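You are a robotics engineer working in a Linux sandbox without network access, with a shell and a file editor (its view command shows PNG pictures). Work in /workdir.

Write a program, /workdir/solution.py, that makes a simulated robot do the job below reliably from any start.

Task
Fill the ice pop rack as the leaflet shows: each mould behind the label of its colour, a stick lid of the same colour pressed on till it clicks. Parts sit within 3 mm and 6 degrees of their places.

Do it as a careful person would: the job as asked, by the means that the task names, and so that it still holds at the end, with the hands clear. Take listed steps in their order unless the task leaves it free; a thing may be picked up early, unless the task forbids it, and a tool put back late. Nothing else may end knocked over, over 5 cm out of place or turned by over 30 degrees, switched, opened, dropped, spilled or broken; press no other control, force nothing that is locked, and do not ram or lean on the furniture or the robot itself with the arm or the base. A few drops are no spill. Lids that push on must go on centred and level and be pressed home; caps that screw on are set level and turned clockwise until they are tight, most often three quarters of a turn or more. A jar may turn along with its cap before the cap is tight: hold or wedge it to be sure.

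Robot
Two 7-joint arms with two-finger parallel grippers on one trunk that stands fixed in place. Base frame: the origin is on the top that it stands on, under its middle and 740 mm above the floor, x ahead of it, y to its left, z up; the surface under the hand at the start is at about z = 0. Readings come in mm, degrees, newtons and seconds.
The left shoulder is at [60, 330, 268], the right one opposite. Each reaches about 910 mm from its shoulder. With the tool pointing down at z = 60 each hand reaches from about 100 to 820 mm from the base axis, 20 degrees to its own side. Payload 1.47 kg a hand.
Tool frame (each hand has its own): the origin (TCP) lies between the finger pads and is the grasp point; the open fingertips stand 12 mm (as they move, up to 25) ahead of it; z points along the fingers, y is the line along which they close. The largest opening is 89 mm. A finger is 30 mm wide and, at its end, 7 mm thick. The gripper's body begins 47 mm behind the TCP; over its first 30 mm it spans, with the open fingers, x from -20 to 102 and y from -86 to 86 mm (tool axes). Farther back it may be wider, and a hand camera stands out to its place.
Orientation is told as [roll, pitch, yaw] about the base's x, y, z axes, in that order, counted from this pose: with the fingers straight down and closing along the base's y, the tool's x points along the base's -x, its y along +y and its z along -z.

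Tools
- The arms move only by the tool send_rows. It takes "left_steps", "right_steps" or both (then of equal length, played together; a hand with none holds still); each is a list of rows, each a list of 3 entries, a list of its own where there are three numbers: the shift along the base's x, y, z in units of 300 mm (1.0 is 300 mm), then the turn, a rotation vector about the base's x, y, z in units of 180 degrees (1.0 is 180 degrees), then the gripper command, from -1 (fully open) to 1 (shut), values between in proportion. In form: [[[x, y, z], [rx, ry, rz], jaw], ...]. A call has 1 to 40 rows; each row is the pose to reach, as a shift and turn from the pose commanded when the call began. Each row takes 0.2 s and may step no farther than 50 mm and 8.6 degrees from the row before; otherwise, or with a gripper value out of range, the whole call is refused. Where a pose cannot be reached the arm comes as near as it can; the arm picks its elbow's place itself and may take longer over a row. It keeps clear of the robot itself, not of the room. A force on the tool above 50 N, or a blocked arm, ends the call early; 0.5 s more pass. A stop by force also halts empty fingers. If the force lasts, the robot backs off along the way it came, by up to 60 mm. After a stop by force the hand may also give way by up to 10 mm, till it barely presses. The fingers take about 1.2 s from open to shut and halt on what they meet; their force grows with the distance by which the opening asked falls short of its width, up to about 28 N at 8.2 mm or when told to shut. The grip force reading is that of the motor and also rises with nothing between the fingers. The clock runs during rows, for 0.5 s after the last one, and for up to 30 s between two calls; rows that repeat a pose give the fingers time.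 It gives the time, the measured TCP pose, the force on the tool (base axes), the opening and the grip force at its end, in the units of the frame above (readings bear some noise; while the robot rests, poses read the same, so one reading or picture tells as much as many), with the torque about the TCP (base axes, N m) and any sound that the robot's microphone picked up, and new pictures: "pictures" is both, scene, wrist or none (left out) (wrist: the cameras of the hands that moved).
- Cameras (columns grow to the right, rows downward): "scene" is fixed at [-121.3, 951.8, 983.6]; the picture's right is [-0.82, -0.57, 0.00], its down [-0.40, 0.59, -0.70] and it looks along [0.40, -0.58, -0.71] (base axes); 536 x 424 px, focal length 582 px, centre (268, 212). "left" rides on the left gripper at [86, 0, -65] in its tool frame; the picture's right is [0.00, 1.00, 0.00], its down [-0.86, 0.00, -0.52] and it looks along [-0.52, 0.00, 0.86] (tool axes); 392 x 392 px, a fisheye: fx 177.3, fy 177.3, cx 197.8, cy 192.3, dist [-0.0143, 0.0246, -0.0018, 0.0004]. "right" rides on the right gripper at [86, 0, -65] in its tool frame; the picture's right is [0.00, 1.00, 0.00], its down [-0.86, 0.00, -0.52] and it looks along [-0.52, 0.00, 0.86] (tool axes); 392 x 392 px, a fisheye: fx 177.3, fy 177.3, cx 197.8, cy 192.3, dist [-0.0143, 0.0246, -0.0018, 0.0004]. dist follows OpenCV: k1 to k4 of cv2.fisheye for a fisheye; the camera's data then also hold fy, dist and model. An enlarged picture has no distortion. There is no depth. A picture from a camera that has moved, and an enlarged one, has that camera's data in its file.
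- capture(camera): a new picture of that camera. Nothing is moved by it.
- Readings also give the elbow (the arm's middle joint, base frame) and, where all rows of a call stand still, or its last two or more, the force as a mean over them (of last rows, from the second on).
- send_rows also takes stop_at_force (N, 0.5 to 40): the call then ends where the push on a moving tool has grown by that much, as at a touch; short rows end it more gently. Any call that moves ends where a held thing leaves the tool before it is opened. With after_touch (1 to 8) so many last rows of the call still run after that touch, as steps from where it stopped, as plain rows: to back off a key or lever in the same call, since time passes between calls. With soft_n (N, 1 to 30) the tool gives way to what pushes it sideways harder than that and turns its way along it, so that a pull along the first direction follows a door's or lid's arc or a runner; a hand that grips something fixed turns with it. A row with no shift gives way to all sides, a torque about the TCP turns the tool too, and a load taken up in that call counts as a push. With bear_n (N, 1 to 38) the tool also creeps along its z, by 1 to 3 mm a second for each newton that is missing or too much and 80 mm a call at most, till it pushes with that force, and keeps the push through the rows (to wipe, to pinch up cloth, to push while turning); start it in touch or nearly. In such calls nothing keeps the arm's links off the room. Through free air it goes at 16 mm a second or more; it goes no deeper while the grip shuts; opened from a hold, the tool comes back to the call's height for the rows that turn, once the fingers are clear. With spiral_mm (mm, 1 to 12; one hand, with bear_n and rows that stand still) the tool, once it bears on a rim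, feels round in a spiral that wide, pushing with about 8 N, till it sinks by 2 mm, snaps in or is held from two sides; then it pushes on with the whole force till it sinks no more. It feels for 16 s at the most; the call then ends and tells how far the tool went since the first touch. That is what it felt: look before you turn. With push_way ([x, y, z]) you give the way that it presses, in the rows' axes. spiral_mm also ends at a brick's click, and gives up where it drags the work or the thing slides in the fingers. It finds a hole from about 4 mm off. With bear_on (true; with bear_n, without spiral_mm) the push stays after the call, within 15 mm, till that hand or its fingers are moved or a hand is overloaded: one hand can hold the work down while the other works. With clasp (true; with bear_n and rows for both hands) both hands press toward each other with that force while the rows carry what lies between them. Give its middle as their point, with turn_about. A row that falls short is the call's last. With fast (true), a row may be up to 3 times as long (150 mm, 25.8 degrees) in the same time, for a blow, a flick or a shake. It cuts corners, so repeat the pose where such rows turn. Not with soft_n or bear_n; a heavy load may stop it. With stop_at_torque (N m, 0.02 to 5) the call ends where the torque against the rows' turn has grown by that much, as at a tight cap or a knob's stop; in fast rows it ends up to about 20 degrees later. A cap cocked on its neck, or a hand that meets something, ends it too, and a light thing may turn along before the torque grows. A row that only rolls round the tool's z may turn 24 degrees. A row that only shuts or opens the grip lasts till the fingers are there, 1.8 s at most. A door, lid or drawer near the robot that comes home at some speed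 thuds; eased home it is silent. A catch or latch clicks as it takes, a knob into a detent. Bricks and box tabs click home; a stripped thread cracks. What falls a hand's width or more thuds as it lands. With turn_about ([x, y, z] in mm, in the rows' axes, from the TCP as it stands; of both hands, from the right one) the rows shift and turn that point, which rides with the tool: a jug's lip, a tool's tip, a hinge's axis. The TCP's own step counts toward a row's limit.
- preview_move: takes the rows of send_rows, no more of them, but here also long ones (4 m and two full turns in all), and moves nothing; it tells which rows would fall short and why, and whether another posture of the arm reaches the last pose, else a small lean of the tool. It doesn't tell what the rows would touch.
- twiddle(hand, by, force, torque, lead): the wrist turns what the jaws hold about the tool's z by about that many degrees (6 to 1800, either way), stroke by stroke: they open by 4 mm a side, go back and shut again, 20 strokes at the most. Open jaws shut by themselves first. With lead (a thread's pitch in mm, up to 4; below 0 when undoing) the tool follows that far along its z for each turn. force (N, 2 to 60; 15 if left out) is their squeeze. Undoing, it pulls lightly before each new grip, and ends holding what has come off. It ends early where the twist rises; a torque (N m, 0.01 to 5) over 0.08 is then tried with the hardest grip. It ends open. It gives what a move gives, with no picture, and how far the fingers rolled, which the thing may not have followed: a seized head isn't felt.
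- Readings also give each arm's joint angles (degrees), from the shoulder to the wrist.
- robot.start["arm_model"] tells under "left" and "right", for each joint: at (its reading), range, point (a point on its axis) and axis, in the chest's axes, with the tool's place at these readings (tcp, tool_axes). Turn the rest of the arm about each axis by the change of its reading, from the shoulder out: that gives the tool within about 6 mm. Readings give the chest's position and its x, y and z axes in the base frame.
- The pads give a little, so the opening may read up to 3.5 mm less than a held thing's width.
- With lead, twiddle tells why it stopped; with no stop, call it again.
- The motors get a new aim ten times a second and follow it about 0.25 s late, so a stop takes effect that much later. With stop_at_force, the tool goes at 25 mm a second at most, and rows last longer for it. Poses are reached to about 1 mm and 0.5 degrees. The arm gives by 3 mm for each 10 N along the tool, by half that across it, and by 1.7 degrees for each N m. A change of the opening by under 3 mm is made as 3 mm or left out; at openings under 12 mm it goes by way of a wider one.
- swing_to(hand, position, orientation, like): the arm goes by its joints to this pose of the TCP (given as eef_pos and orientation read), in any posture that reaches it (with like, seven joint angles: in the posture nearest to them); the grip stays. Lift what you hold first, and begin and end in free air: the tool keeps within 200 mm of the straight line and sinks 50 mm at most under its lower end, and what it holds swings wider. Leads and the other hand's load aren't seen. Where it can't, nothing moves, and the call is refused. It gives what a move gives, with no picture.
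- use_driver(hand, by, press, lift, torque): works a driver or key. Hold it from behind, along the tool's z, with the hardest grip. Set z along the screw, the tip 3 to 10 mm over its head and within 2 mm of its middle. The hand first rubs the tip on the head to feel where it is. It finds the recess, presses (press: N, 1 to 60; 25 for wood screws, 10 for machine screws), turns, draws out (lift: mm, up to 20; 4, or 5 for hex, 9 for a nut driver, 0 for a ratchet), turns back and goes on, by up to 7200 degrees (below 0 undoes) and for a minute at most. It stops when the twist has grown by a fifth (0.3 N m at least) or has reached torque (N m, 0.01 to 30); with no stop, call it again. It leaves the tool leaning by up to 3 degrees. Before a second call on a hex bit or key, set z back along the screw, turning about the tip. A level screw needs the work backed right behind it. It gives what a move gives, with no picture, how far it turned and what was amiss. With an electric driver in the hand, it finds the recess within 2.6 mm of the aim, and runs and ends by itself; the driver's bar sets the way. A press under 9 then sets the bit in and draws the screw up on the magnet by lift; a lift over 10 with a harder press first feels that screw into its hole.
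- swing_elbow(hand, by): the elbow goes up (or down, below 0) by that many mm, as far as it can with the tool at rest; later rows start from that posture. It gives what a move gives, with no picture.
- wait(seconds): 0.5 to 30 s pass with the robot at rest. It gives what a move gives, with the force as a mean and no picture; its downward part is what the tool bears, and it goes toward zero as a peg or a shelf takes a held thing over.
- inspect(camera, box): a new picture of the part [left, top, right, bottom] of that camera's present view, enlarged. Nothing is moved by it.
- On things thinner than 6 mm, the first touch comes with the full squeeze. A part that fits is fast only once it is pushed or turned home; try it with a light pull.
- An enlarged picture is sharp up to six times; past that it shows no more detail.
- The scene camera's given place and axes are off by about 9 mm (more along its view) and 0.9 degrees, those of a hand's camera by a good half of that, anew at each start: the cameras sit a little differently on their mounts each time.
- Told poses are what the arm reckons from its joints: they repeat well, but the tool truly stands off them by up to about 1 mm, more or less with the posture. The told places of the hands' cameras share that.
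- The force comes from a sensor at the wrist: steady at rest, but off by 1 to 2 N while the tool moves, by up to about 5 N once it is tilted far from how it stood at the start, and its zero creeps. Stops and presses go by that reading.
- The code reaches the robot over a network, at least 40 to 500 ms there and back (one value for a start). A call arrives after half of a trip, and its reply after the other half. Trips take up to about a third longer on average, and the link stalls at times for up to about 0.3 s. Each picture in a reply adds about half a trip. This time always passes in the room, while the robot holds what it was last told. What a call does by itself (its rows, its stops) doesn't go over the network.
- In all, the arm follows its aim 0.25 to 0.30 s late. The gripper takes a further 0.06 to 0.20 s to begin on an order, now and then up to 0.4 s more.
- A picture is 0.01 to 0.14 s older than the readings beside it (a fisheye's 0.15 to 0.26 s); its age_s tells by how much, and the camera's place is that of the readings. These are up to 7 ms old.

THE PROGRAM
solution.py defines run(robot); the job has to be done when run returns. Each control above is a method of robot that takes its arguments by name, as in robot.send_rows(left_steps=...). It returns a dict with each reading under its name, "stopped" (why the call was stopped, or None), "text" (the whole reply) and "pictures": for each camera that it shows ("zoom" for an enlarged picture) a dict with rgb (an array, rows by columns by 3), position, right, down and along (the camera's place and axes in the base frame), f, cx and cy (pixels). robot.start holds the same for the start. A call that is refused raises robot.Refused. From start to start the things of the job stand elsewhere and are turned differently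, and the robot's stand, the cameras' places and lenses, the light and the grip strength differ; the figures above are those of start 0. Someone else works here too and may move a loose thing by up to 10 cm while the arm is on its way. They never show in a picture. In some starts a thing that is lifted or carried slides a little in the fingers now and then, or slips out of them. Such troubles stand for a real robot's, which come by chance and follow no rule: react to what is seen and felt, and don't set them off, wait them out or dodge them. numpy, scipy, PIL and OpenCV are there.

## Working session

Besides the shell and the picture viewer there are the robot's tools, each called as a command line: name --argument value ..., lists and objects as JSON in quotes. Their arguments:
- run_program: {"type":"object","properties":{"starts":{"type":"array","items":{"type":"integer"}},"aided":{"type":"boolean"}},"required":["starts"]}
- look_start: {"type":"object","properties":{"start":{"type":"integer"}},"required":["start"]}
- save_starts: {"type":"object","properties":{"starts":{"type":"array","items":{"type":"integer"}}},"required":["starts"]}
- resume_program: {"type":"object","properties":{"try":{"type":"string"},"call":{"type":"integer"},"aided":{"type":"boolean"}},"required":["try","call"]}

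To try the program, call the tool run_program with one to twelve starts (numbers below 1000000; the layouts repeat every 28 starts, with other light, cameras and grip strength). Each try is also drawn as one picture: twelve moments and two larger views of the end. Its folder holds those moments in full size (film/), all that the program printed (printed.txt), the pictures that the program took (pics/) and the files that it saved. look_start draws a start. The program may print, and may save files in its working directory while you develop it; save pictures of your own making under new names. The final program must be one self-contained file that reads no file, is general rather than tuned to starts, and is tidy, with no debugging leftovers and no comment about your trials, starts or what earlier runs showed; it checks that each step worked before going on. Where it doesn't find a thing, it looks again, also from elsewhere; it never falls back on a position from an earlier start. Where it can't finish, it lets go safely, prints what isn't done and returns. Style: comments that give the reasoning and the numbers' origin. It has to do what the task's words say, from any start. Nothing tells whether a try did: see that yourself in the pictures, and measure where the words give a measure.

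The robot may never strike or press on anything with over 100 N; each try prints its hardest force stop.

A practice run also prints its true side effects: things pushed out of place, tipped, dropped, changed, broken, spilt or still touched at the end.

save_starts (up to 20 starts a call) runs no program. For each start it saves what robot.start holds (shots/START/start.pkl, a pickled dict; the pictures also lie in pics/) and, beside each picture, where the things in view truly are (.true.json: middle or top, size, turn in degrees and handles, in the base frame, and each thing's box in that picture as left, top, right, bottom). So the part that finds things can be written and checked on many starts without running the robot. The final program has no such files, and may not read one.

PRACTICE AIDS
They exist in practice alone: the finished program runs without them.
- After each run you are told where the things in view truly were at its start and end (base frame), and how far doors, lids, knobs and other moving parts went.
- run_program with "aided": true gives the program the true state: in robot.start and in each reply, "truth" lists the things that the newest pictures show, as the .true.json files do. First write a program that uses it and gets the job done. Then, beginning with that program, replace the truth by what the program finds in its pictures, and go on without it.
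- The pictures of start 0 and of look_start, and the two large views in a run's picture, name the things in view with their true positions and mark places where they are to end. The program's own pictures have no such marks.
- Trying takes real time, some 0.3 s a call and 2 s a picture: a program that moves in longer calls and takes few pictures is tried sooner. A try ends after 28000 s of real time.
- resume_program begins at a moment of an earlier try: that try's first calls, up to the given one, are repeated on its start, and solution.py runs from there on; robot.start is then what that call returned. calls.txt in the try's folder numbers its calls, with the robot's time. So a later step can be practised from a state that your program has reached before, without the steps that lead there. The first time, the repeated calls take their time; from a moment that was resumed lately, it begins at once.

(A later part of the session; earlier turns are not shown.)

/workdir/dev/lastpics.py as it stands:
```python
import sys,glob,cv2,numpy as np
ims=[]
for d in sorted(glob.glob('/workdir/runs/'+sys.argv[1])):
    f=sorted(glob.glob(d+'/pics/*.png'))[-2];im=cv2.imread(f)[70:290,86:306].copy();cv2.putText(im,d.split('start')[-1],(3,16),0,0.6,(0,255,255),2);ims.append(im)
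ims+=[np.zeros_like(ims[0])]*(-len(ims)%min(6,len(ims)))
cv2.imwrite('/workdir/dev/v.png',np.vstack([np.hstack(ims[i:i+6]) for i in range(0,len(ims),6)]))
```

run_program --starts '[200,201,202,203,204,205,206,207,208,209,210,211]'

```text
start 200: the program ran to its end; ended at 612 s after 271 calls; force stops 0; side effects: none; picture: runs/029_start200/film.png
truly, at the start (base frame, mm): white ice pop mould middle [412.0, 366.0, 34.0], turned -86.0 degrees; white ice pop mould middle [215.0, 355.0, 34.0], turned -3.0 degrees; purple ice pop mould middle [287.0, 265.0, 34.0], turned -81.0 degrees; purple ice pop mould middle [412.0, 285.0, 34.0], turned -52.0 degrees; orange ice pop mould middle [301.0, 334.0, 34.0], turned -87.0 degrees; orange ice pop mould middle [415.0, 470.0, 34.0], turned -123.0 degrees; white stick lid middle [194.0, -271.0, 51.0], turned -86.0 degrees; white stick lid middle [258.0, -135.0, 51.0], turned -86.0 degrees; purple stick lid middle [268.0, -265.0, 51.0], turned -86.0 degrees; purple stick lid middle [189.0, -206.0, 51.0], turned -86.0 degrees; orange stick lid middle [184.0, -141.0, 51.0], turned -86.0 degrees; orange stick lid middle [263.0, -200.0, 51.0], turned -86.0 degrees; ice pop rack middle [310.0, 100.0, 25.0], turned -90.0 degrees; stick drainer middle [226.0, -203.0, 27.0], turned -86.0 degrees; leaflet middle [612.0, 23.0, 133.0], turned -88.0 degrees
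truly, at the end (base frame, mm): white ice pop mould middle [349.0, 178.0, 43.0], turned -80.0 degrees; white ice pop mould middle [271.0, 177.0, 43.0], turned -73.0 degrees; purple ice pop mould middle [271.0, 100.0, 43.0], turned -75.0 degrees; purple ice pop mould middle [349.0, 100.0, 43.0], turned -49.0 degrees; orange ice pop mould middle [271.0, 22.0, 43.0], turned -90.0 degrees; orange ice pop mould middle [349.0, 22.0, 43.0], turned -127.0 degrees; white stick lid middle [271.0, 177.0, 74.0], turned -90.0 degrees; white stick lid middle [349.0, 178.0, 74.0], turned -90.0 degrees; purple stick lid middle [349.0, 100.0, 74.0], turned -90.0 degrees; purple stick lid middle [271.0, 100.0, 74.0], turned -90.0 degrees; orange stick lid middle [271.0, 22.0, 74.0], turned -90.0 degrees; orange stick lid middle [349.0, 22.0, 74.0], turned -90.0 degrees; stick drainer middle [226.0, -203.0, 27.0], turned -85.0 degrees
all done: six moulds are in place with their lids clicked on

start 201: the program ran to its end; ended at 590 s after 263 calls; force stops 0; side effects: none; picture: runs/029_start201/film.png
truly, at the start (base frame, mm): white ice pop mould middle [395.0, 251.0, 34.0], turned -102.0 degrees; white ice pop mould middle [244.0, 308.0, 34.0], turned 143.0 degrees; purple ice pop mould middle [200.0, 147.0, 34.0], turned -97.0 degrees; purple ice pop mould middle [341.0, 116.0, 34.0], turned -68.0 degrees; orange ice pop mould middle [222.0, 220.0, 34.0], turned -106.0 degrees; orange ice pop mould middle [305.0, 213.0, 34.0], turned -71.0 degrees; white stick lid middle [262.0, -387.0, 51.0], turned -112.0 degrees; white stick lid middle [380.0, -295.0, 51.0], turned -112.0 degrees; purple stick lid middle [331.0, -415.0, 51.0], turned -112.0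 degrees; purple stick lid middle [286.0, -327.0, 51.0], turned -112.0 degrees; orange stick lid middle [310.0, -267.0, 51.0], turned -112.0 degrees; orange stick lid middle [355.0, -355.0, 51.0], turned -112.0 degrees; stick drainer middle [321.0, -341.0, 27.0], turned -112.0 degrees; leaflet middle [549.0, -61.0, 133.0], turned -92.0 degrees; ice pop rack middle [260.0, -50.0, 25.0], turned -90.0 degrees
truly, at the end (base frame, mm): white ice pop mould middle [299.0, 29.0, 43.0], turned -105.0 degrees; white ice pop mould middle [221.0, 28.0, 43.0], turned 107.0 degrees; purple ice pop mould middle [221.0, -50.0, 43.0], turned -98.0 degrees; purple ice pop mould middle [299.0, -50.0, 43.0], turned -60.0 degrees; orange ice pop mould middle [221.0, -128.0, 43.0], turned -128.0 degrees; orange ice pop mould middle [299.0, -129.0, 43.0], turned -74.0 degrees; white stick lid middle [221.0, 28.0, 74.0], turned -90.0 degrees; white stick lid middle [299.0, 29.0, 74.0], turned -89.0 degrees; purple stick lid middle [299.0, -50.0, 74.0], turned -90.0 degrees; purple stick lid middle [221.0, -50.0, 74.0], turned -90.0 degrees; orange stick lid middle [221.0, -128.0, 74.0], turned -90.0 degrees; orange stick lid middle [299.0, -129.0, 74.0], turned -90.0 degrees; stick drainer middle [320.0, -341.0, 27.0], turned -112.0 degrees
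all done: six moulds are in place with their lids clicked on

start 202: the program ran to its end; ended at 790 s after 306 calls; force stops 0; side effects: none; picture: runs/029_start202/film.png
truly, at the start (base frame, mm): white ice pop mould middle [458.0, 226.0, 34.0], turned 20.0 degrees; white ice pop mould middle [268.0, 353.0, 34.0], turned -94.0 degrees; purple ice pop mould middle [186.0, 52.0, 34.0], turned -105.0 degrees; purple ice pop mould middle [308.0, 139.0, 34.0], turned -115.0 degrees; orange ice pop mould middle [244.0, 239.0, 34.0], turned -134.0 degrees; orange ice pop mould middle [366.0, 268.0, 34.0], turned -113.0 degrees; white stick lid middle [300.0, -379.0, 51.0], turned -101.0 degrees; white stick lid middle [399.0, -266.0, 51.0], turned -101.0 degrees; purple stick lid middle [374.0, -394.0, 51.0], turned -101.0 degrees; purple stick lid middle [313.0, -315.0, 51.0], turned -101.0 degrees; orange stick lid middle [326.0, -251.0, 51.0], turned -101.0 degrees; orange stick lid middle [386.0, -330.0, 51.0], turned -101.0 degrees; stick drainer middle [350.0, -323.0, 27.0], turned -101.0 degrees; ice pop rack middle [310.0, -50.0, 25.0], turned -90.0 degrees; leaflet middle [605.0, -61.0, 133.0], turned -75.0 degrees
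truly, at the end (base frame, mm): white ice pop mould middle [349.0, 29.0, 43.0], turned 16.0 degrees; white ice pop mould middle [271.0, 28.0, 43.0], turned -76.0 degrees; purple ice pop mould middle [271.0, -50.0, 43.0], turned -166.0 degrees; purple ice pop mould middle [349.0, -50.0, 43.0], turned -119.0 degrees; orange ice pop mould middle [270.0, -128.0, 43.0], turned -135.0 degrees; orange ice pop mould middle [349.0, -129.0, 43.0], turned -119.0 degrees; white stick lid middle [349.0, 29.0, 74.0], turned -90.0 degrees; purple stick lid middle [349.0, -50.0, 74.0], turned -90.0 degrees; purple stick lid middle [271.0, -50.0, 74.0], turned -90.0 degrees; orange stick lid middle [270.0, -128.0, 74.0], turned -90.0 degrees; orange stick lid middle [349.0, -129.0, 74.0], turned -89.0 degrees; stick drainer middle [348.0, -322.0, 27.0], turned -101.0 degrees
the white mould isn't between the fingers
the white mould is no longer where it was
all done: six moulds are in place with their lids clicked on

start 203: the program ran to its end; ended at 537 s after 266 calls; force stops 0; side effects: none; picture: runs/029_start203/film.png
truly, at the start (base frame, mm): white ice pop mould middle [353.0, 283.0, 34.0], turned -86.0 degrees; white ice pop mould middle [282.0, 393.0, 34.0], turned -94.0 degrees; purple ice pop mould middle [205.0, 208.0, 34.0], turned -112.0 degrees; purple ice pop mould middle [279.0, 178.0, 34.0], turned -78.0 degrees; orange ice pop mould middle [199.0, 289.0, 34.0], turned -80.0 degrees; orange ice pop mould middle [442.0, 362.0, 34.0], turned -80.0 degrees; white stick lid middle [386.0, -366.0, 51.0], turned -76.0 degrees; white stick lid middle [426.0, -221.0, 51.0], turned -76.0 degrees; purple stick lid middle [459.0, -347.0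, 51.0], turned -76.0 degrees; purple stick lid middle [370.0, -303.0, 51.0], turned -76.0 degrees; orange stick lid middle [354.0, -240.0, 51.0], turned -76.0 degrees; orange stick lid middle [442.0, -284.0, 51.0], turned -76.0 degrees; stick drainer middle [406.0, -294.0, 27.0], turned -76.0 degrees; leaflet middle [528.0, 95.0, 133.0], turned -89.0 degrees; ice pop rack middle [310.0, 0.0, 25.0], turned -90.0 degrees
truly, at the end (base frame, mm): white ice pop mould middle [348.0, 78.0, 43.0], turned -95.0 degrees; white ice pop mould middle [271.0, 78.0, 43.0], turned -98.0 degrees; purple ice pop mould middle [271.0, -1.0, 43.0], turned -113.0 degrees; purple ice pop mould middle [349.0, 0.0, 43.0], turned -76.0 degrees; orange ice pop mould middle [271.0, -78.0, 43.0], turned -154.0 degrees; orange ice pop mould middle [349.0, -78.0, 43.0], turned -82.0 degrees; white stick lid middle [348.0, 78.0, 74.0], turned -90.0 degrees; white stick lid middle [271.0, 78.0, 74.0], turned -90.0 degrees; purple stick lid middle [271.0, -1.0, 74.0], turned -90.0 degrees; purple stick lid middle [349.0, 0.0, 74.0], turned -90.0 degrees; orange stick lid middle [349.0, -78.0, 74.0], turned -90.0 degrees; orange stick lid middle [271.0, -78.0, 74.0], turned -90.0 degrees; stick drainer middle [405.0, -294.0, 27.0], turned -76.0 degrees
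all done: six moulds are in place with their lids clicked on

start 204: the program ran to its end; ended at 783 s after 305 calls; force stops 0; side effects: none; picture: runs/029_start204/film.png
truly, at the start (base frame, mm): white ice pop mould middle [439.0, 178.0, 34.0], turned -51.0 degrees; white ice pop mould middle [143.0, 263.0, 34.0], turned 72.0 degrees; purple ice pop mould middle [246.0, 166.0, 34.0], turned -94.0 degrees; purple ice pop mould middle [434.0, 88.0, 34.0], turned -75.0 degrees; orange ice pop mould middle [320.0, 201.0, 34.0], turned -74.0 degrees; orange ice pop mould middle [266.0, 284.0, 34.0], turned -68.0 degrees; white stick lid middle [176.0, -391.0, 51.0], turned -105.0 degrees; white stick lid middle [283.0, -285.0, 51.0], turned -105.0 degrees; purple stick lid middle [249.0, -411.0, 51.0], turned -105.0 degrees; purple stick lid middle [194.0, -328.0, 51.0], turned -105.0 degrees; orange stick lid middle [211.0, -266.0, 51.0], turned -105.0 degrees; orange stick lid middle [266.0, -348.0, 51.0], turned -105.0 degrees; leaflet middle [684.0, 12.0, 133.0], turned -88.0 degrees; stick drainer middle [230.0, -338.0, 27.0], turned -105.0 degrees; ice pop rack middle [310.0, -50.0, 25.0], turned -90.0 degrees
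truly, at the end (base frame, mm): white ice pop mould middle [349.0, 28.0, 43.0], turned -46.0 degrees; white ice pop mould middle [271.0, 27.0, 43.0], turned 70.0 degrees; purple ice pop mould middle [349.0, -50.0, 43.0], turned -99.0 degrees; purple ice pop mould middle [271.0, -50.0, 43.0], turned -45.0 degrees; orange ice pop mould middle [349.0, -128.0, 43.0], turned -73.0 degrees; orange ice pop mould middle [271.0, -129.0, 43.0], turned -68.0 degrees; white stick lid middle [271.0, 27.0, 74.0], turned -90.0 degrees; white stick lid middle [349.0, 28.0, 74.0], turned -90.0 degrees; purple stick lid middle [349.0, -50.0, 74.0], turned -89.0 degrees; purple stick lid middle [271.0, -50.0, 74.0], turned -90.0 degrees; orange stick lid middle [271.0, -129.0, 74.0], turned -90.0 degrees; orange stick lid middle [349.0, -128.0, 74.0], turned -90.0 degrees; stick drainer middle [230.0, -338.0, 27.0], turned -105.0 degrees
the white mould isn't between the fingers
the white mould is no longer where it was
all done: six moulds are in place with their lids clicked on

start 205: the program ran to its end; ended at 579 s after 270 calls; force stops 0; side effects: none; picture: runs/029_start205/film.png
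truly, at the start (base frame, mm): white ice pop mould middle [488.0, 283.0, 34.0], turned -86.0 degrees; white ice pop mould middle [187.0, 400.0, 34.0], turned -71.0 degrees; purple ice pop mould middle [219.0, 265.0, 34.0], turned -103.0 degrees; purple ice pop mould middle [418.0, 292.0, 34.0], turned -103.0 degrees; orange ice pop mould middle [391.0, 384.0, 34.0], turned -55.0 degrees; orange ice pop mould middle [290.0, 434.0, 34.0], turned -70.0 degrees; white stick lid middle [325.0, -244.0, 51.0], turned -81.0 degrees; white stick lid middle [379.0, -103.0, 51.0], turned -81.0 degrees; purple stick lid middle [400.0, -232.0, 51.0], turned -81.0 degrees; purple stick lid middle [315.0, -179.0, 51.0], turned -81.0 degrees; orange stick lid middle [305.0, -115.0, 51.0], turned -81.0 degrees; orange stick lid middle [389.0, -168.0, 51.0], turned -81.0 degrees; stick drainer middle [352.0, -173.0, 27.0], turned -81.0 degrees; leaflet middle [627.0, 120.0, 133.0], turned -89.0 degrees; ice pop rack middle [310.0, 100.0, 25.0], turned -90.0 degrees
truly, at the end (base frame, mm): white ice pop mould middle [348.0, 178.0, 43.0], turned -136.0 degrees; white ice pop mould middle [271.0, 177.0, 43.0], turned -72.0 degrees; purple ice pop mould middle [271.0, 99.0, 43.0], turned -160.0 degrees; purple ice pop mould middle [349.0, 100.0, 43.0], turned -101.0 degrees; orange ice pop mould middle [349.0, 22.0, 43.0], turned -54.0 degrees; orange ice pop mould middle [271.0, 21.0, 43.0], turned -72.0 degrees; white stick lid middle [348.0, 178.0, 74.0], turned -90.0 degrees; white stick lid middle [271.0, 177.0, 74.0], turned -90.0 degrees; purple stick lid middle [349.0, 100.0, 74.0], turned -90.0 degrees; purple stick lid middle [271.0, 99.0, 74.0], turned -90.0 degrees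; orange stick lid middle [349.0, 22.0, 74.0], turned -90.0 degrees; orange stick lid middle [271.0, 21.0, 74.0], turned -90.0 degrees; stick drainer middle [351.0, -174.0, 27.0], turned -81.0 degrees
all done: six moulds are in place with their lids clicked on

start 206: the program ran to its end; ended at 678 s after 297 calls; force stops 0; side effects: none; picture: runs/029_start206/film.png
truly, at the start (base frame, mm): white ice pop mould middle [372.0, 272.0, 34.0], turned 57.0 degrees; white ice pop mould middle [294.0, 395.0, 34.0], turned -85.0 degrees; purple ice pop mould middle [155.0, 109.0, 34.0], turned -66.0 degrees; purple ice pop mould middle [384.0, 176.0, 34.0], turned -94.0 degrees; orange ice pop mould middle [238.0, 317.0, 34.0], turned -56.0 degrees; orange ice pop mould middle [390.0, 376.0, 34.0], turned -57.0 degrees; white stick lid middle [210.0, -341.0, 51.0], turned -91.0 degrees; white stick lid middle [288.0, -212.0, 51.0], turned -91.0 degrees; purple stick lid middle [285.0, -342.0, 51.0], turned -91.0 degrees; purple stick lid middle [212.0, -276.0, 51.0], turned -91.0 degrees; orange stick lid middle [213.0, -211.0, 51.0], turned -91.0 degrees; orange stick lid middle [287.0, -277.0, 51.0], turned -91.0 degrees; leaflet middle [536.0, -21.0, 133.0], turned -89.0 degrees; ice pop rack middle [310.0, 0.0, 25.0], turned -90.0 degrees; stick drainer middle [249.0, -277.0, 27.0], turned -91.0 degrees
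truly, at the end (base frame, mm): white ice pop mould middle [349.0, 78.0, 43.0], turned 55.0 degrees; white ice pop mould middle [272.0, 79.0, 43.0], turned -83.0 degrees; purple ice pop mould middle [271.0, -1.0, 43.0], turned -63.0 degrees; purple ice pop mould middle [348.0, 0.0, 43.0], turned -101.0 degrees; orange ice pop mould middle [271.0, -79.0, 43.0], turned -97.0 degrees; orange ice pop mould middle [350.0, -78.0, 43.0], turned -44.0 degrees; white stick lid middle [272.0, 79.0, 74.0], turned -90.0 degrees; white stick lid middle [349.0, 78.0, 74.0], turned -90.0 degrees; purple stick lid middle [348.0, 0.0, 74.0], turned -90.0 degrees; purple stick lid middle [271.0, -1.0, 74.0], turned -90.0 degrees; orange stick lid middle [271.0, -79.0, 74.0], turned -90.0 degrees; orange stick lid middle [350.0, -78.0, 74.0], turned -90.0 degrees; stick drainer middle [250.0, -277.0, 27.0], turned -91.0 degrees
the orange mould isn't between the fingers
the orange mould is no longer where it was
all done: six moulds are in place with their lids clicked on

start 207: the program ran to its end; ended at 565 s after 269 calls; force stops 0; side effects: none; picture: runs/029_start207/film.png
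truly, at the start (base frame, mm): white ice pop mould middle [366.0, 290.0, 34.0], turned -94.0 degrees; white ice pop mould middle [210.0, 304.0, 34.0], turned 18.0 degrees; purple ice pop mould middle [154.0, 161.0, 34.0], turned -77.0 degrees; purple ice pop mould middle [407.0, 209.0, 34.0], turned -112.0 degrees; orange ice pop mould middle [311.0, 178.0, 34.0], turned -26.0 degrees; orange ice pop mould middle [287.0, 351.0, 34.0], turned -85.0 degrees; white stick lid middle [246.0, -358.0, 51.0], turned -65.0 degrees; white stick lid middle [258.0, -209.0, 51.0], turned -65.0 degrees; purple stick lid middle [314.0, -326.0, 51.0], turned -65.0 degrees; purple stick lid middle [218.0, -299.0, 51.0], turned -65.0 degrees; orange stick lid middle [190.0, -240.0, 51.0], turned -65.0 degrees; orange stick lid middle [286.0, -267.0, 51.0], turned -65.0 degrees; stick drainer middle [252.0, -283.0, 27.0], turned -65.0 degrees; leaflet middle [564.0, 114.0, 133.0], turned -88.0 degrees; ice pop rack middle [310.0, 0.0, 25.0], turned -90.0 degrees
truly, at the end (base frame, mm): white ice pop mould middle [349.0, 78.0, 43.0], turned -96.0 degrees; white ice pop mould middle [271.0, 77.0, 43.0], turned -45.0 degrees; purple ice pop mould middle [271.0, -1.0, 43.0], turned -99.0 degrees; purple ice pop mould middle [349.0, 0.0, 43.0], turned -105.0 degrees; orange ice pop mould middle [349.0, -78.0, 43.0], turned -18.0 degrees; orange ice pop mould middle [270.0, -79.0, 43.0], turned -87.0 degrees; white stick lid middle [271.0, 77.0, 74.0], turned -90.0 degrees; white stick lid middle [349.0, 78.0, 74.0], turned -90.0 degrees; purple stick lid middle [349.0, 0.0, 74.0], turned -90.0 degrees; purple stick lid middle [271.0, -1.0, 74.0], turned -90.0 degrees; orange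 stick lid middle [270.0, -79.0, 74.0], turned -89.0 degrees; orange stick lid middle [349.0, -78.0, 74.0], turned -90.0 degrees; stick drainer middle [251.0, -284.0, 27.0], turned -65.0 degrees
all done: six moulds are in place with their lids clicked on

start 208: the program ran to its end; ended at 634 s after 298 calls; force stops 0; side effects: none; picture: runs/029_start208/film.png
truly, at the start (base frame, mm): white ice pop mould middle [383.0, 392.0, 34.0], turned -101.0 degrees; white ice pop mould middle [286.0, 476.0, 34.0], turned -110.0 degrees; purple ice pop mould middle [272.0, 296.0, 34.0], turned -101.0 degrees; purple ice pop mould middle [340.0, 304.0, 34.0], turned -77.0 degrees; orange ice pop mould middle [275.0, 373.0, 34.0], turned 104.0 degrees; orange ice pop mould middle [362.0, 507.0, 34.0], turned -118.0 degrees; white stick lid middle [368.0, -250.0, 51.0], turned -113.0 degrees; white stick lid middle [488.0, -160.0, 51.0], turned -113.0 degrees; purple stick lid middle [437.0, -279.0, 51.0], turned -113.0 degrees; purple stick lid middle [393.0, -190.0, 51.0], turned -113.0 degrees; orange stick lid middle [419.0, -130.0, 51.0], turned -113.0 degrees; orange stick lid middle [462.0, -220.0, 51.0], turned -113.0 degrees; leaflet middle [535.0, 166.0, 133.0], turned -87.0 degrees; ice pop rack middle [310.0, 100.0, 25.0], turned -90.0 degrees; stick drainer middle [428.0, -205.0, 27.0], turned -113.0 degrees
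truly, at the end (base frame, mm): white ice pop mould middle [349.0, 178.0, 43.0], turned -103.0 degrees; white ice pop mould middle [271.0, 177.0, 43.0], turned -107.0 degrees; purple ice pop mould middle [271.0, 99.0, 43.0], turned -102.0 degrees; purple ice pop mould middle [349.0, 99.0, 43.0], turned -25.0 degrees; orange ice pop mould middle [271.0, 22.0, 43.0], turned 109.0 degrees; orange ice pop mould middle [348.0, 22.0, 43.0], turned -124.0 degrees; white stick lid middle [349.0, 178.0, 74.0], turned -89.0 degrees; white stick lid middle [271.0, 177.0, 74.0], turned -90.0 degrees; purple stick lid middle [271.0, 99.0, 74.0], turned -90.0 degrees; purple stick lid middle [349.0, 99.0, 74.0], turned -89.0 degrees; orange stick lid middle [348.0, 22.0, 74.0], turned -90.0 degrees; orange stick lid middle [271.0, 22.0, 74.0], turned -90.0 degrees; stick drainer middle [429.0, -205.0, 27.0], turned -113.0 degrees
the orange mould isn't between the fingers
the orange mould is no longer where it was
all done: six moulds are in place with their lids clicked on

start 209: the program ran to its end; ended at 620 s after 262 calls; force stops 0; side effects: none; picture: runs/029_start209/film.png
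truly, at the start (base frame, mm): white ice pop mould middle [438.0, 349.0, 34.0], turned -69.0 degrees; white ice pop mould middle [233.0, 343.0, 34.0], turned -74.0 degrees; purple ice pop mould middle [176.0, 244.0, 34.0], turned -88.0 degrees; purple ice pop mould middle [297.0, 244.0, 34.0], turned -75.0 degrees; orange ice pop mould middle [432.0, 229.0, 34.0], turned 150.0 degrees; orange ice pop mould middle [371.0, 454.0, 34.0], turned -73.0 degrees; white stick lid middle [282.0, -292.0, 51.0], turned -76.0 degrees; white stick lid middle [323.0, -148.0, 51.0], turned -76.0 degrees; purple stick lid middle [355.0, -274.0, 51.0], turned -76.0 degrees; purple stick lid middle [266.0, -229.0, 51.0], turned -76.0 degrees; orange stick lid middle [250.0, -166.0, 51.0], turned -76.0 degrees; orange stick lid middle [339.0, -211.0, 51.0], turned -76.0 degrees; stick drainer middle [302.0, -220.0, 27.0], turned -76.0 degrees; ice pop rack middle [310.0, 50.0, 25.0], turned -90.0 degrees; leaflet middle [665.0, 39.0, 133.0], turned -104.0 degrees
truly, at the end (base frame, mm): white ice pop mould middle [348.0, 128.0, 43.0], turned -71.0 degrees; white ice pop mould middle [270.0, 128.0, 43.0], turned -142.0 degrees; purple ice pop mould middle [270.0, 50.0, 43.0], turned -136.0 degrees; purple ice pop mould middle [348.0, 51.0, 43.0], turned -74.0 degrees; orange ice pop mould middle [270.0, -28.0, 43.0], turned 146.0 degrees; orange ice pop mould middle [349.0, -28.0, 43.0], turned -75.0 degrees; white stick lid middle [270.0, 128.0, 74.0], turned -90.0 degrees; white stick lid middle [348.0, 128.0, 74.0], turned -90.0 degrees; purple stick lid middle [348.0, 51.0, 74.0], turned -90.0 degrees; purple stick lid middle [270.0, 50.0, 74.0], turned -90.0 degrees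; orange stick lid middle [270.0, -28.0, 74.0], turned -90.0 degrees; orange stick lid middle [349.0, -28.0, 74.0], turned -90.0 degrees; stick drainer middle [302.0, -221.0, 27.0], turned -76.0 degrees
all done: six moulds are in place with their lids clicked on

start 210: the program ran to its end; ended at 595 s after 272 calls; force stops 0; side effects: none; picture: runs/029_start210/film.png
truly, at the start (base frame, mm): white ice pop mould middle [414.0, 338.0, 34.0], turned -70.0 degrees; white ice pop mould middle [165.0, 469.0, 34.0], turned -105.0 degrees; purple ice pop mould middle [220.0, 346.0, 34.0], turned -79.0 degrees; purple ice pop mould middle [302.0, 317.0, 34.0], turned -63.0 degrees; orange ice pop mould middle [353.0, 419.0, 34.0], turned 120.0 degrees; orange ice pop mould middle [421.0, 429.0, 34.0], turned -1.0 degrees; white stick lid middle [203.0, -201.0, 51.0], turned -101.0 degrees; white stick lid middle [301.0, -87.0, 51.0], turned -101.0 degrees; purple stick lid middle [277.0, -215.0, 51.0], turned -101.0 degrees; purple stick lid middle [215.0, -137.0, 51.0], turned -101.0 degrees; orange stick lid middle [227.0, -73.0, 51.0], turned -101.0 degrees; orange stick lid middle [289.0, -151.0, 51.0], turned -101.0 degrees; leaflet middle [553.0, 65.0, 133.0], turned -99.0 degrees; stick drainer middle [252.0, -144.0, 27.0], turned -101.0 degrees; ice pop rack middle [260.0, 150.0, 25.0], turned -90.0 degrees
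truly, at the end (base frame, mm): white ice pop mould middle [299.0, 227.0, 43.0], turned -75.0 degrees; white ice pop mould middle [221.0, 227.0, 43.0], turned 135.0 degrees; purple ice pop mould middle [222.0, 150.0, 43.0], turned -133.0 degrees; purple ice pop mould middle [298.0, 150.0, 43.0], turned -69.0 degrees; orange ice pop mould middle [299.0, 72.0, 43.0], turned 72.0 degrees; orange ice pop mould middle [220.0, 72.0, 43.0], turned -5.0 degrees; white stick lid middle [221.0, 227.0, 74.0], turned -90.0 degrees; white stick lid middle [299.0, 227.0, 74.0], turned -90.0 degrees; purple stick lid middle [222.0, 150.0, 74.0], turned -90.0 degrees; purple stick lid middle [298.0, 150.0, 74.0], turned -90.0 degrees; orange stick lid middle [299.0, 72.0, 74.0], turned -90.0 degrees; orange stick lid middle [220.0, 72.0, 74.0], turned -90.0 degrees; stick drainer middle [253.0, -144.0, 27.0], turned -101.0 degrees; ice pop rack middle [260.0, 150.0, 25.0], turned -90.0 degrees
all done: six moulds are in place with their lids clicked on

start 211: the program ran to its end; ended at 626 s after 276 calls; force stops 0; side effects: none; picture: runs/029_start211/film.png
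truly, at the start (base frame, mm): white ice pop mould middle [348.0, 372.0, 34.0], turned -103.0 degrees; white ice pop mould middle [201.0, 474.0, 34.0], turned -98.0 degrees; purple ice pop mould middle [247.0, 308.0, 34.0], turned -103.0 degrees; purple ice pop mould middle [328.0, 300.0, 34.0], turned -59.0 degrees; orange ice pop mould middle [213.0, 405.0, 34.0], turned -103.0 degrees; orange ice pop mould middle [295.0, 475.0, 34.0], turned -62.0 degrees; white stick lid middle [241.0, -240.0, 51.0], turned -67.0 degrees; white stick lid middle [261.0, -91.0, 51.0], turned -67.0 degrees; purple stick lid middle [311.0, -212.0, 51.0], turned -67.0 degrees; purple stick lid middle [217.0, -180.0, 51.0], turned -67.0 degrees; orange stick lid middle [192.0, -120.0, 51.0], turned -67.0 degrees; orange stick lid middle [286.0, -151.0, 51.0], turned -67.0 degrees; leaflet middle [572.0, 141.0, 133.0], turned -73.0 degrees; ice pop rack middle [310.0, 100.0, 25.0], turned -90.0 degrees; stick drainer middle [251.0, -166.0, 27.0], turned -67.0 degrees
truly, at the end (base frame, mm): white ice pop mould middle [349.0, 178.0, 43.0], turned -96.0 degrees; white ice pop mould middle [271.0, 178.0, 43.0], turned -97.0 degrees; purple ice pop mould middle [271.0, 100.0, 43.0], turned -140.0 degrees; purple ice pop mould middle [348.0, 99.0, 43.0], turned -58.0 degrees; orange ice pop mould middle [272.0, 21.0, 43.0], turned 164.0 degrees; orange ice pop mould middle [349.0, 22.0, 43.0], turned -58.0 degrees; white stick lid middle [271.0, 178.0, 74.0], turned -91.0 degrees; white stick lid middle [349.0, 178.0, 74.0], turned -90.0 degrees; purple stick lid middle [348.0, 99.0, 74.0], turned -90.0 degrees; purple stick lid middle [271.0, 100.0, 74.0], turned -90.0 degrees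; orange stick lid middle [272.0, 21.0, 74.0], turned -91.0 degrees; orange stick lid middle [349.0, 22.0, 74.0], turned -90.0 degrees; stick drainer middle [251.0, -166.0, 27.0], turned -67.0 degrees
all done: six moulds are in place with their lids clicked on
```

```bash
cd /workdir && cmp solution.py runs/029_start202/solution.py && echo same && python3 dev/lastpics.py '029_*'; grep -il "thud\|left the tool" runs/029_*/calls.txt runs/029_*/printed.txt; cat runs/029_start202/printed.txt; head -5 runs/029_start202/calls.txt
```

```text
same
the white mould isn't between the fingers
the white mould is no longer where it was
all done: six moulds are in place with their lids clicked on
1 5.4 s send_rows
2 11.0 s send_rows
3 15.4 s send_rows
4 18.9 s send_rows
5 23.5 s send_rows
```

View /workdir/dev/v.png

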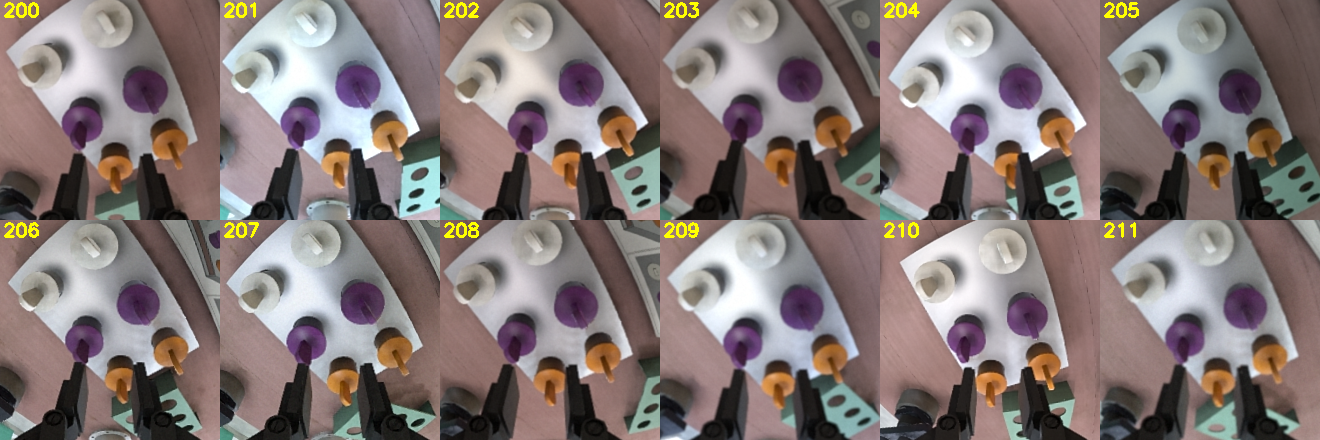

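run_program --starts '[212,213,214,215,216,217,218,219]'

```text
start 212: the program ran to its end; ended at 659 s after 271 calls; force stops 0; side effects: none; picture: runs/030_start212/film.png
truly, at the start (base frame, mm): white ice pop mould middle [475.0, 246.0, 34.0], turned -119.0 degrees; white ice pop mould middle [302.0, 410.0, 34.0], turned -75.0 degrees; purple ice pop mould middle [215.0, 252.0, 34.0], turned -92.0 degrees; purple ice pop mould middle [366.0, 298.0, 34.0], turned -89.0 degrees; orange ice pop mould middle [305.0, 297.0, 34.0], turned -94.0 degrees; orange ice pop mould middle [402.0, 397.0, 34.0], turned -84.0 degrees; white stick lid middle [263.0, -329.0, 51.0], turned -53.0 degrees; white stick lid middle [244.0, -180.0, 51.0], turned -53.0 degrees; purple stick lid middle [323.0, -283.0, 51.0], turned -53.0 degrees; purple stick lid middle [224.0, -277.0, 51.0], turned -53.0 degrees; orange stick lid middle [184.0, -226.0, 51.0], turned -53.0 degrees; orange stick lid middle [283.0, -232.0, 51.0], turned -53.0 degrees; ice pop rack middle [310.0, 50.0, 25.0], turned -90.0 degrees; leaflet middle [679.0, 18.0, 133.0], turned -94.0 degrees; stick drainer middle [254.0, -255.0, 27.0], turned -53.0 degrees
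truly, at the end (base frame, mm): white ice pop mould middle [270.0, 127.0, 43.0], turned -111.0 degrees; white ice pop mould middle [348.0, 128.0, 43.0], turned -80.0 degrees; purple ice pop mould middle [271.0, 50.0, 43.0], turned -132.0 degrees; purple ice pop mould middle [349.0, 50.0, 43.0], turned -148.0 degrees; orange ice pop mould middle [270.0, -28.0, 43.0], turned -93.0 degrees; orange ice pop mould middle [349.0, -28.0, 43.0], turned -86.0 degrees; white stick lid middle [270.0, 127.0, 74.0], turned -90.0 degrees; white stick lid middle [348.0, 128.0, 74.0], turned -90.0 degrees; purple stick lid middle [349.0, 50.0, 74.0], turned -90.0 degrees; purple stick lid middle [271.0, 50.0, 74.0], turned -90.0 degrees; orange stick lid middle [270.0, -28.0, 74.0], turned -90.0 degrees; orange stick lid middle [349.0, -28.0, 74.0], turned -90.0 degrees; stick drainer middle [253.0, -255.0, 27.0], turned -52.0 degrees
all done: six moulds are in place with their lids clicked on

start 213: the program ran to its end; ended at 611 s after 278 calls; force stops 0; side effects: none; picture: runs/030_start213/film.png
truly, at the start (base frame, mm): white ice pop mould middle [350.0, 373.0, 34.0], turned 110.0 degrees; white ice pop mould middle [171.0, 413.0, 34.0], turned -84.0 degrees; purple ice pop mould middle [251.0, 269.0, 34.0], turned -59.0 degrees; purple ice pop mould middle [347.0, 283.0, 34.0], turned -102.0 degrees; orange ice pop mould middle [153.0, 263.0, 34.0], turned -100.0 degrees; orange ice pop mould middle [264.0, 491.0, 34.0], turned -92.0 degrees; white stick lid middle [109.0, -211.0, 51.0], turned -98.0 degrees; white stick lid middle [201.0, -93.0, 51.0], turned -98.0 degrees; purple stick lid middle [183.0, -221.0, 51.0], turned -98.0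 degrees; purple stick lid middle [118.0, -147.0, 51.0], turned -98.0 degrees; orange stick lid middle [127.0, -82.0, 51.0], turned -98.0 degrees; orange stick lid middle [192.0, -157.0, 51.0], turned -98.0 degrees; leaflet middle [537.0, 122.0, 133.0], turned -103.0 degrees; ice pop rack middle [260.0, 100.0, 25.0], turned -90.0 degrees; stick drainer middle [155.0, -152.0, 27.0], turned -98.0 degrees
truly, at the end (base frame, mm): white ice pop mould middle [299.0, 177.0, 43.0], turned 113.0 degrees; white ice pop mould middle [221.0, 178.0, 43.0], turned -169.0 degrees; purple ice pop mould middle [221.0, 99.0, 43.0], turned -89.0 degrees; purple ice pop mould middle [299.0, 99.0, 43.0], turned -105.0 degrees; orange ice pop mould middle [220.0, 22.0, 43.0], turned -155.0 degrees; orange ice pop mould middle [299.0, 22.0, 43.0], turned -88.0 degrees; white stick lid middle [221.0, 178.0, 74.0], turned -90.0 degrees; white stick lid middle [299.0, 177.0, 74.0], turned -90.0 degrees; purple stick lid middle [221.0, 99.0, 74.0], turned -90.0 degrees; purple stick lid middle [299.0, 99.0, 74.0], turned -90.0 degrees; orange stick lid middle [299.0, 22.0, 74.0], turned -90.0 degrees; orange stick lid middle [220.0, 22.0, 74.0], turned -90.0 degrees; stick drainer middle [155.0, -152.0, 27.0], turned -98.0 degrees
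all done: six moulds are in place with their lids clicked on

start 214: the program ran to its end; ended at 647 s after 280 calls; force stops 0; side effects: none; picture: runs/030_start214/film.png
truly, at the start (base frame, mm): white ice pop mould middle [404.0, 251.0, 34.0], turned -96.0 degrees; white ice pop mould middle [244.0, 414.0, 34.0], turned -88.0 degrees; purple ice pop mould middle [112.0, 121.0, 34.0], turned -129.0 degrees; purple ice pop mould middle [248.0, 242.0, 34.0], turned -126.0 degrees; orange ice pop mould middle [164.0, 233.0, 34.0], turned 101.0 degrees; orange ice pop mould middle [331.0, 378.0, 34.0], turned -85.0 degrees; white stick lid middle [191.0, -263.0, 51.0], turned -121.0 degrees; white stick lid middle [322.0, -190.0, 51.0], turned -121.0 degrees; purple stick lid middle [255.0, -301.0, 51.0], turned -121.0 degrees; purple stick lid middle [224.0, -207.0, 51.0], turned -121.0 degrees; orange stick lid middle [258.0, -151.0, 51.0], turned -121.0 degrees; orange stick lid middle [289.0, -246.0, 51.0], turned -121.0 degrees; stick drainer middle [256.0, -226.0, 27.0], turned -121.0 degrees; ice pop rack middle [260.0, 50.0, 25.0], turned -90.0 degrees; leaflet middle [600.0, 53.0, 133.0], turned -86.0 degrees
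truly, at the end (base frame, mm): white ice pop mould middle [299.0, 128.0, 43.0], turned -102.0 degrees; white ice pop mould middle [221.0, 128.0, 43.0], turned -76.0 degrees; purple ice pop mould middle [299.0, 49.0, 43.0], turned -133.0 degrees; purple ice pop mould middle [221.0, 49.0, 43.0], turned -129.0 degrees; orange ice pop mould middle [221.0, -28.0, 43.0], turned 64.0 degrees; orange ice pop mould middle [299.0, -28.0, 43.0], turned -92.0 degrees; white stick lid middle [221.0, 128.0, 74.0], turned -90.0 degrees; white stick lid middle [299.0, 128.0, 74.0], turned -90.0 degrees; purple stick lid middle [221.0, 49.0, 74.0], turned -90.0 degrees; purple stick lid middle [299.0, 49.0, 74.0], turned -90.0 degrees; orange stick lid middle [299.0, -28.0, 74.0], turned -90.0 degrees; orange stick lid middle [221.0, -28.0, 74.0], turned -90.0 degrees; stick drainer middle [256.0, -227.0, 27.0], turned -121.0 degrees
all done: six moulds are in place with their lids clicked on

start 215: the program ran to its end; ended at 641 s after 271 calls; force stops 0; side effects: none; picture: runs/030_start215/film.png
truly, at the start (base frame, mm): white ice pop mould middle [442.0, 293.0, 34.0], turned -60.0 degrees; white ice pop mould middle [197.0, 324.0, 34.0], turned -52.0 degrees; purple ice pop mould middle [180.0, 147.0, 34.0], turned -96.0 degrees; purple ice pop mould middle [326.0, 208.0, 34.0], turned -57.0 degrees; orange ice pop mould middle [254.0, 216.0, 34.0], turned -84.0 degrees; orange ice pop mould middle [333.0, 356.0, 34.0], turned 87.0 degrees; white stick lid middle [199.0, -384.0, 51.0], turned -100.0 degrees; white stick lid middle [295.0, -268.0, 51.0], turned -100.0 degrees; purple stick lid middle [273.0, -396.0, 51.0], turned -100.0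 degrees; purple stick lid middle [210.0, -319.0, 51.0], turned -100.0 degrees; orange stick lid middle [221.0, -255.0, 51.0], turned -100.0 degrees; orange stick lid middle [284.0, -332.0, 51.0], turned -100.0 degrees; ice pop rack middle [310.0, 0.0, 25.0], turned -90.0 degrees; stick drainer middle [247.0, -326.0, 27.0], turned -100.0 degrees; leaflet middle [654.0, 75.0, 133.0], turned -86.0 degrees
truly, at the end (base frame, mm): white ice pop mould middle [349.0, 78.0, 43.0], turned -67.0 degrees; white ice pop mould middle [270.0, 78.0, 43.0], turned -103.0 degrees; purple ice pop mould middle [271.0, 0.0, 43.0], turned -102.0 degrees; purple ice pop mould middle [349.0, 0.0, 43.0], turned -102.0 degrees; orange ice pop mould middle [270.0, -78.0, 43.0], turned -80.0 degrees; orange ice pop mould middle [349.0, -78.0, 43.0], turned 84.0 degrees; white stick lid middle [270.0, 78.0, 74.0], turned -90.0 degrees; white stick lid middle [349.0, 78.0, 74.0], turned -90.0 degrees; purple stick lid middle [349.0, 0.0, 74.0], turned -90.0 degrees; purple stick lid middle [271.0, 0.0, 74.0], turned -90.0 degrees; orange stick lid middle [270.0, -78.0, 74.0], turned -91.0 degrees; orange stick lid middle [349.0, -78.0, 74.0], turned -90.0 degrees; stick drainer middle [246.0, -326.0, 27.0], turned -100.0 degrees
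all done: six moulds are in place with their lids clicked on

start 216: the program ran to its end; ended at 619 s after 279 calls; force stops 0; side effects: none; picture: runs/030_start216/film.png
truly, at the start (base frame, mm): white ice pop mould middle [377.0, 285.0, 34.0], turned -83.0 degrees; white ice pop mould middle [196.0, 256.0, 34.0], turned -122.0 degrees; purple ice pop mould middle [222.0, 180.0, 34.0], turned -97.0 degrees; purple ice pop mould middle [348.0, 200.0, 34.0], turned 24.0 degrees; orange ice pop mould middle [294.0, 325.0, 34.0], turned -108.0 degrees; orange ice pop mould middle [307.0, 402.0, 34.0], turned -98.0 degrees; white stick lid middle [331.0, -339.0, 51.0], turned -64.0 degrees; white stick lid middle [342.0, -190.0, 51.0], turned -64.0 degrees; purple stick lid middle [398.0, -307.0, 51.0], turned -64.0 degrees; purple stick lid middle [303.0, -281.0, 51.0], turned -64.0 degrees; orange stick lid middle [275.0, -222.0, 51.0], turned -64.0 degrees; orange stick lid middle [370.0, -248.0, 51.0], turned -64.0 degrees; stick drainer middle [337.0, -264.0, 27.0], turned -64.0 degrees; leaflet middle [626.0, 1.0, 133.0], turned -110.0 degrees; ice pop rack middle [310.0, 0.0, 25.0], turned -90.0 degrees
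truly, at the end (base frame, mm): white ice pop mould middle [349.0, 78.0, 43.0], turned -18.0 degrees; white ice pop mould middle [270.0, 77.0, 43.0], turned -153.0 degrees; purple ice pop mould middle [270.0, 0.0, 43.0], turned -104.0 degrees; purple ice pop mould middle [349.0, 0.0, 43.0], turned 18.0 degrees; orange ice pop mould middle [271.0, -78.0, 43.0], turned -114.0 degrees; orange ice pop mould middle [349.0, -79.0, 43.0], turned -101.0 degrees; white stick lid middle [270.0, 77.0, 74.0], turned -90.0 degrees; white stick lid middle [349.0, 78.0, 74.0], turned -90.0 degrees; purple stick lid middle [349.0, 0.0, 74.0], turned -90.0 degrees; purple stick lid middle [270.0, 0.0, 74.0], turned -90.0 degrees; orange stick lid middle [271.0, -78.0, 74.0], turned -90.0 degrees; orange stick lid middle [349.0, -79.0, 74.0], turned -90.0 degrees; stick drainer middle [336.0, -264.0, 27.0], turned -64.0 degrees
the white mould is no longer where it was
all done: six moulds are in place with their lids clicked on

start 217: the program ran to its end; ended at 676 s after 277 calls; force stops 0; side effects: none; picture: runs/030_start217/film.png
truly, at the start (base frame, mm): white ice pop mould middle [466.0, 165.0, 34.0], turned -64.0 degrees; white ice pop mould middle [158.0, 245.0, 34.0], turned -115.0 degrees; purple ice pop mould middle [275.0, 201.0, 34.0], turned -124.0 degrees; purple ice pop mould middle [368.0, 248.0, 34.0], turned -66.0 degrees; orange ice pop mould middle [240.0, 297.0, 34.0], turned -93.0 degrees; orange ice pop mould middle [240.0, 403.0, 34.0], turned -89.0 degrees; white stick lid middle [241.0, -346.0, 51.0], turned -90.0 degrees; white stick lid middle [315.0, -215.0, 51.0], turned -90.0 degrees; purple stick lid middle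 [316.0, -345.0, 51.0], turned -90.0 degrees; purple stick lid middle [241.0, -281.0, 51.0], turned -90.0 degrees; orange stick lid middle [240.0, -216.0, 51.0], turned -90.0 degrees; orange stick lid middle [316.0, -280.0, 51.0], turned -90.0 degrees; stick drainer middle [278.0, -280.0, 27.0], turned -90.0 degrees; leaflet middle [553.0, -117.0, 133.0], turned -101.0 degrees; ice pop rack middle [310.0, 0.0, 25.0], turned -90.0 degrees
truly, at the end (base frame, mm): white ice pop mould middle [349.0, 79.0, 43.0], turned -69.0 degrees; white ice pop mould middle [271.0, 77.0, 43.0], turned -140.0 degrees; purple ice pop mould middle [271.0, 0.0, 43.0], turned -119.0 degrees; purple ice pop mould middle [349.0, -1.0, 43.0], turned -73.0 degrees; orange ice pop mould middle [272.0, -78.0, 43.0], turned -134.0 degrees; orange ice pop mould middle [349.0, -78.0, 43.0], turned 176.0 degrees; white stick lid middle [271.0, 77.0, 74.0], turned -90.0 degrees; white stick lid middle [349.0, 79.0, 74.0], turned -90.0 degrees; purple stick lid middle [349.0, -1.0, 74.0], turned -90.0 degrees; purple stick lid middle [271.0, 0.0, 74.0], turned -90.0 degrees; orange stick lid middle [272.0, -78.0, 74.0], turned -90.0 degrees; orange stick lid middle [349.0, -78.0, 74.0], turned -89.0 degrees; stick drainer middle [278.0, -280.0, 27.0], turned -90.0 degrees
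all done: six moulds are in place with their lids clicked on

start 218: the program ran to its end; ended at 626 s after 276 calls; force stops 0; side effects: none; picture: runs/030_start218/film.png
truly, at the start (base frame, mm): white ice pop mould middle [319.0, 219.0, 34.0], turned -164.0 degrees; white ice pop mould middle [211.0, 347.0, 34.0], turned 10.0 degrees; purple ice pop mould middle [135.0, 161.0, 34.0], turned -104.0 degrees; purple ice pop mould middle [247.0, 138.0, 34.0], turned -112.0 degrees; orange ice pop mould middle [167.0, 261.0, 34.0], turned -15.0 degrees; orange ice pop mould middle [352.0, 311.0, 34.0], turned -97.0 degrees; white stick lid middle [211.0, -367.0, 51.0], turned -87.0 degrees; white stick lid middle [279.0, -234.0, 51.0], turned -87.0 degrees; purple stick lid middle [286.0, -363.0, 51.0], turned -87.0 degrees; purple stick lid middle [207.0, -302.0, 51.0], turned -87.0 degrees; orange stick lid middle [204.0, -238.0, 51.0], turned -87.0 degrees; orange stick lid middle [282.0, -298.0, 51.0], turned -87.0 degrees; leaflet middle [491.0, 3.0, 133.0], turned -99.0 degrees; stick drainer middle [245.0, -300.0, 27.0], turned -87.0 degrees; ice pop rack middle [260.0, -50.0, 25.0], turned -90.0 degrees
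truly, at the end (base frame, mm): white ice pop mould middle [299.0, 28.0, 43.0], turned -166.0 degrees; white ice pop mould middle [222.0, 28.0, 43.0], turned -45.0 degrees; purple ice pop mould middle [221.0, -50.0, 43.0], turned -103.0 degrees; purple ice pop mould middle [299.0, -50.0, 43.0], turned -107.0 degrees; orange ice pop mould middle [221.0, -128.0, 43.0], turned -51.0 degrees; orange ice pop mould middle [299.0, -129.0, 43.0], turned -91.0 degrees; white stick lid middle [222.0, 28.0, 74.0], turned -91.0 degrees; white stick lid middle [299.0, 28.0, 74.0], turned -89.0 degrees; purple stick lid middle [299.0, -50.0, 74.0], turned -90.0 degrees; purple stick lid middle [221.0, -50.0, 74.0], turned -90.0 degrees; orange stick lid middle [221.0, -128.0, 74.0], turned -91.0 degrees; orange stick lid middle [299.0, -129.0, 74.0], turned -90.0 degrees; stick drainer middle [245.0, -301.0, 27.0], turned -87.0 degrees
all done: six moulds are in place with their lids clicked on

start 219: the program ran to its end; ended at 558 s after 273 calls; force stops 0; side effects: none; picture: runs/030_start219/film.png
truly, at the start (base frame, mm): white ice pop mould middle [475.0, 238.0, 34.0], turned -111.0 degrees; white ice pop mould middle [275.0, 396.0, 34.0], turned -115.0 degrees; purple ice pop mould middle [239.0, 162.0, 34.0], turned -88.0 degrees; purple ice pop mould middle [333.0, 189.0, 34.0], turned -76.0 degrees; orange ice pop mould middle [230.0, 285.0, 34.0], turned -55.0 degrees; orange ice pop mould middle [403.0, 314.0, 34.0], turned -83.0 degrees; white stick lid middle [382.0, -346.0, 51.0], turned -73.0 degrees; white stick lid middle [415.0, -199.0, 51.0], turned -73.0 degrees; purple stick lid middle [454.0, -323.0, 51.0], turned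 -73.0 degrees; purple stick lid middle [363.0, -284.0, 51.0], turned -73.0 degrees; orange stick lid middle [344.0, -222.0, 51.0], turned -73.0 degrees; orange stick lid middle [435.0, -261.0, 51.0], turned -73.0 degrees; stick drainer middle [399.0, -272.0, 27.0], turned -73.0 degrees; ice pop rack middle [310.0, 0.0, 25.0], turned -90.0 degrees; leaflet middle [656.0, -116.0, 133.0], turned -88.0 degrees
truly, at the end (base frame, mm): white ice pop mould middle [349.0, 78.0, 43.0], turned -104.0 degrees; white ice pop mould middle [271.0, 78.0, 43.0], turned -108.0 degrees; purple ice pop mould middle [271.0, -1.0, 43.0], turned -102.0 degrees; purple ice pop mould middle [349.0, 0.0, 43.0], turned -81.0 degrees; orange ice pop mould middle [271.0, -78.0, 43.0], turned -101.0 degrees; orange ice pop mould middle [349.0, -78.0, 43.0], turned -87.0 degrees; white stick lid middle [349.0, 78.0, 74.0], turned -90.0 degrees; white stick lid middle [271.0, 78.0, 74.0], turned -89.0 degrees; purple stick lid middle [271.0, -1.0, 74.0], turned -90.0 degrees; purple stick lid middle [349.0, 0.0, 74.0], turned -90.0 degrees; orange stick lid middle [349.0, -78.0, 74.0], turned -90.0 degrees; orange stick lid middle [271.0, -78.0, 74.0], turned -90.0 degrees; stick drainer middle [397.0, -273.0, 27.0], turned -73.0 degrees
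all done: six moulds are in place with their lids clicked on
```

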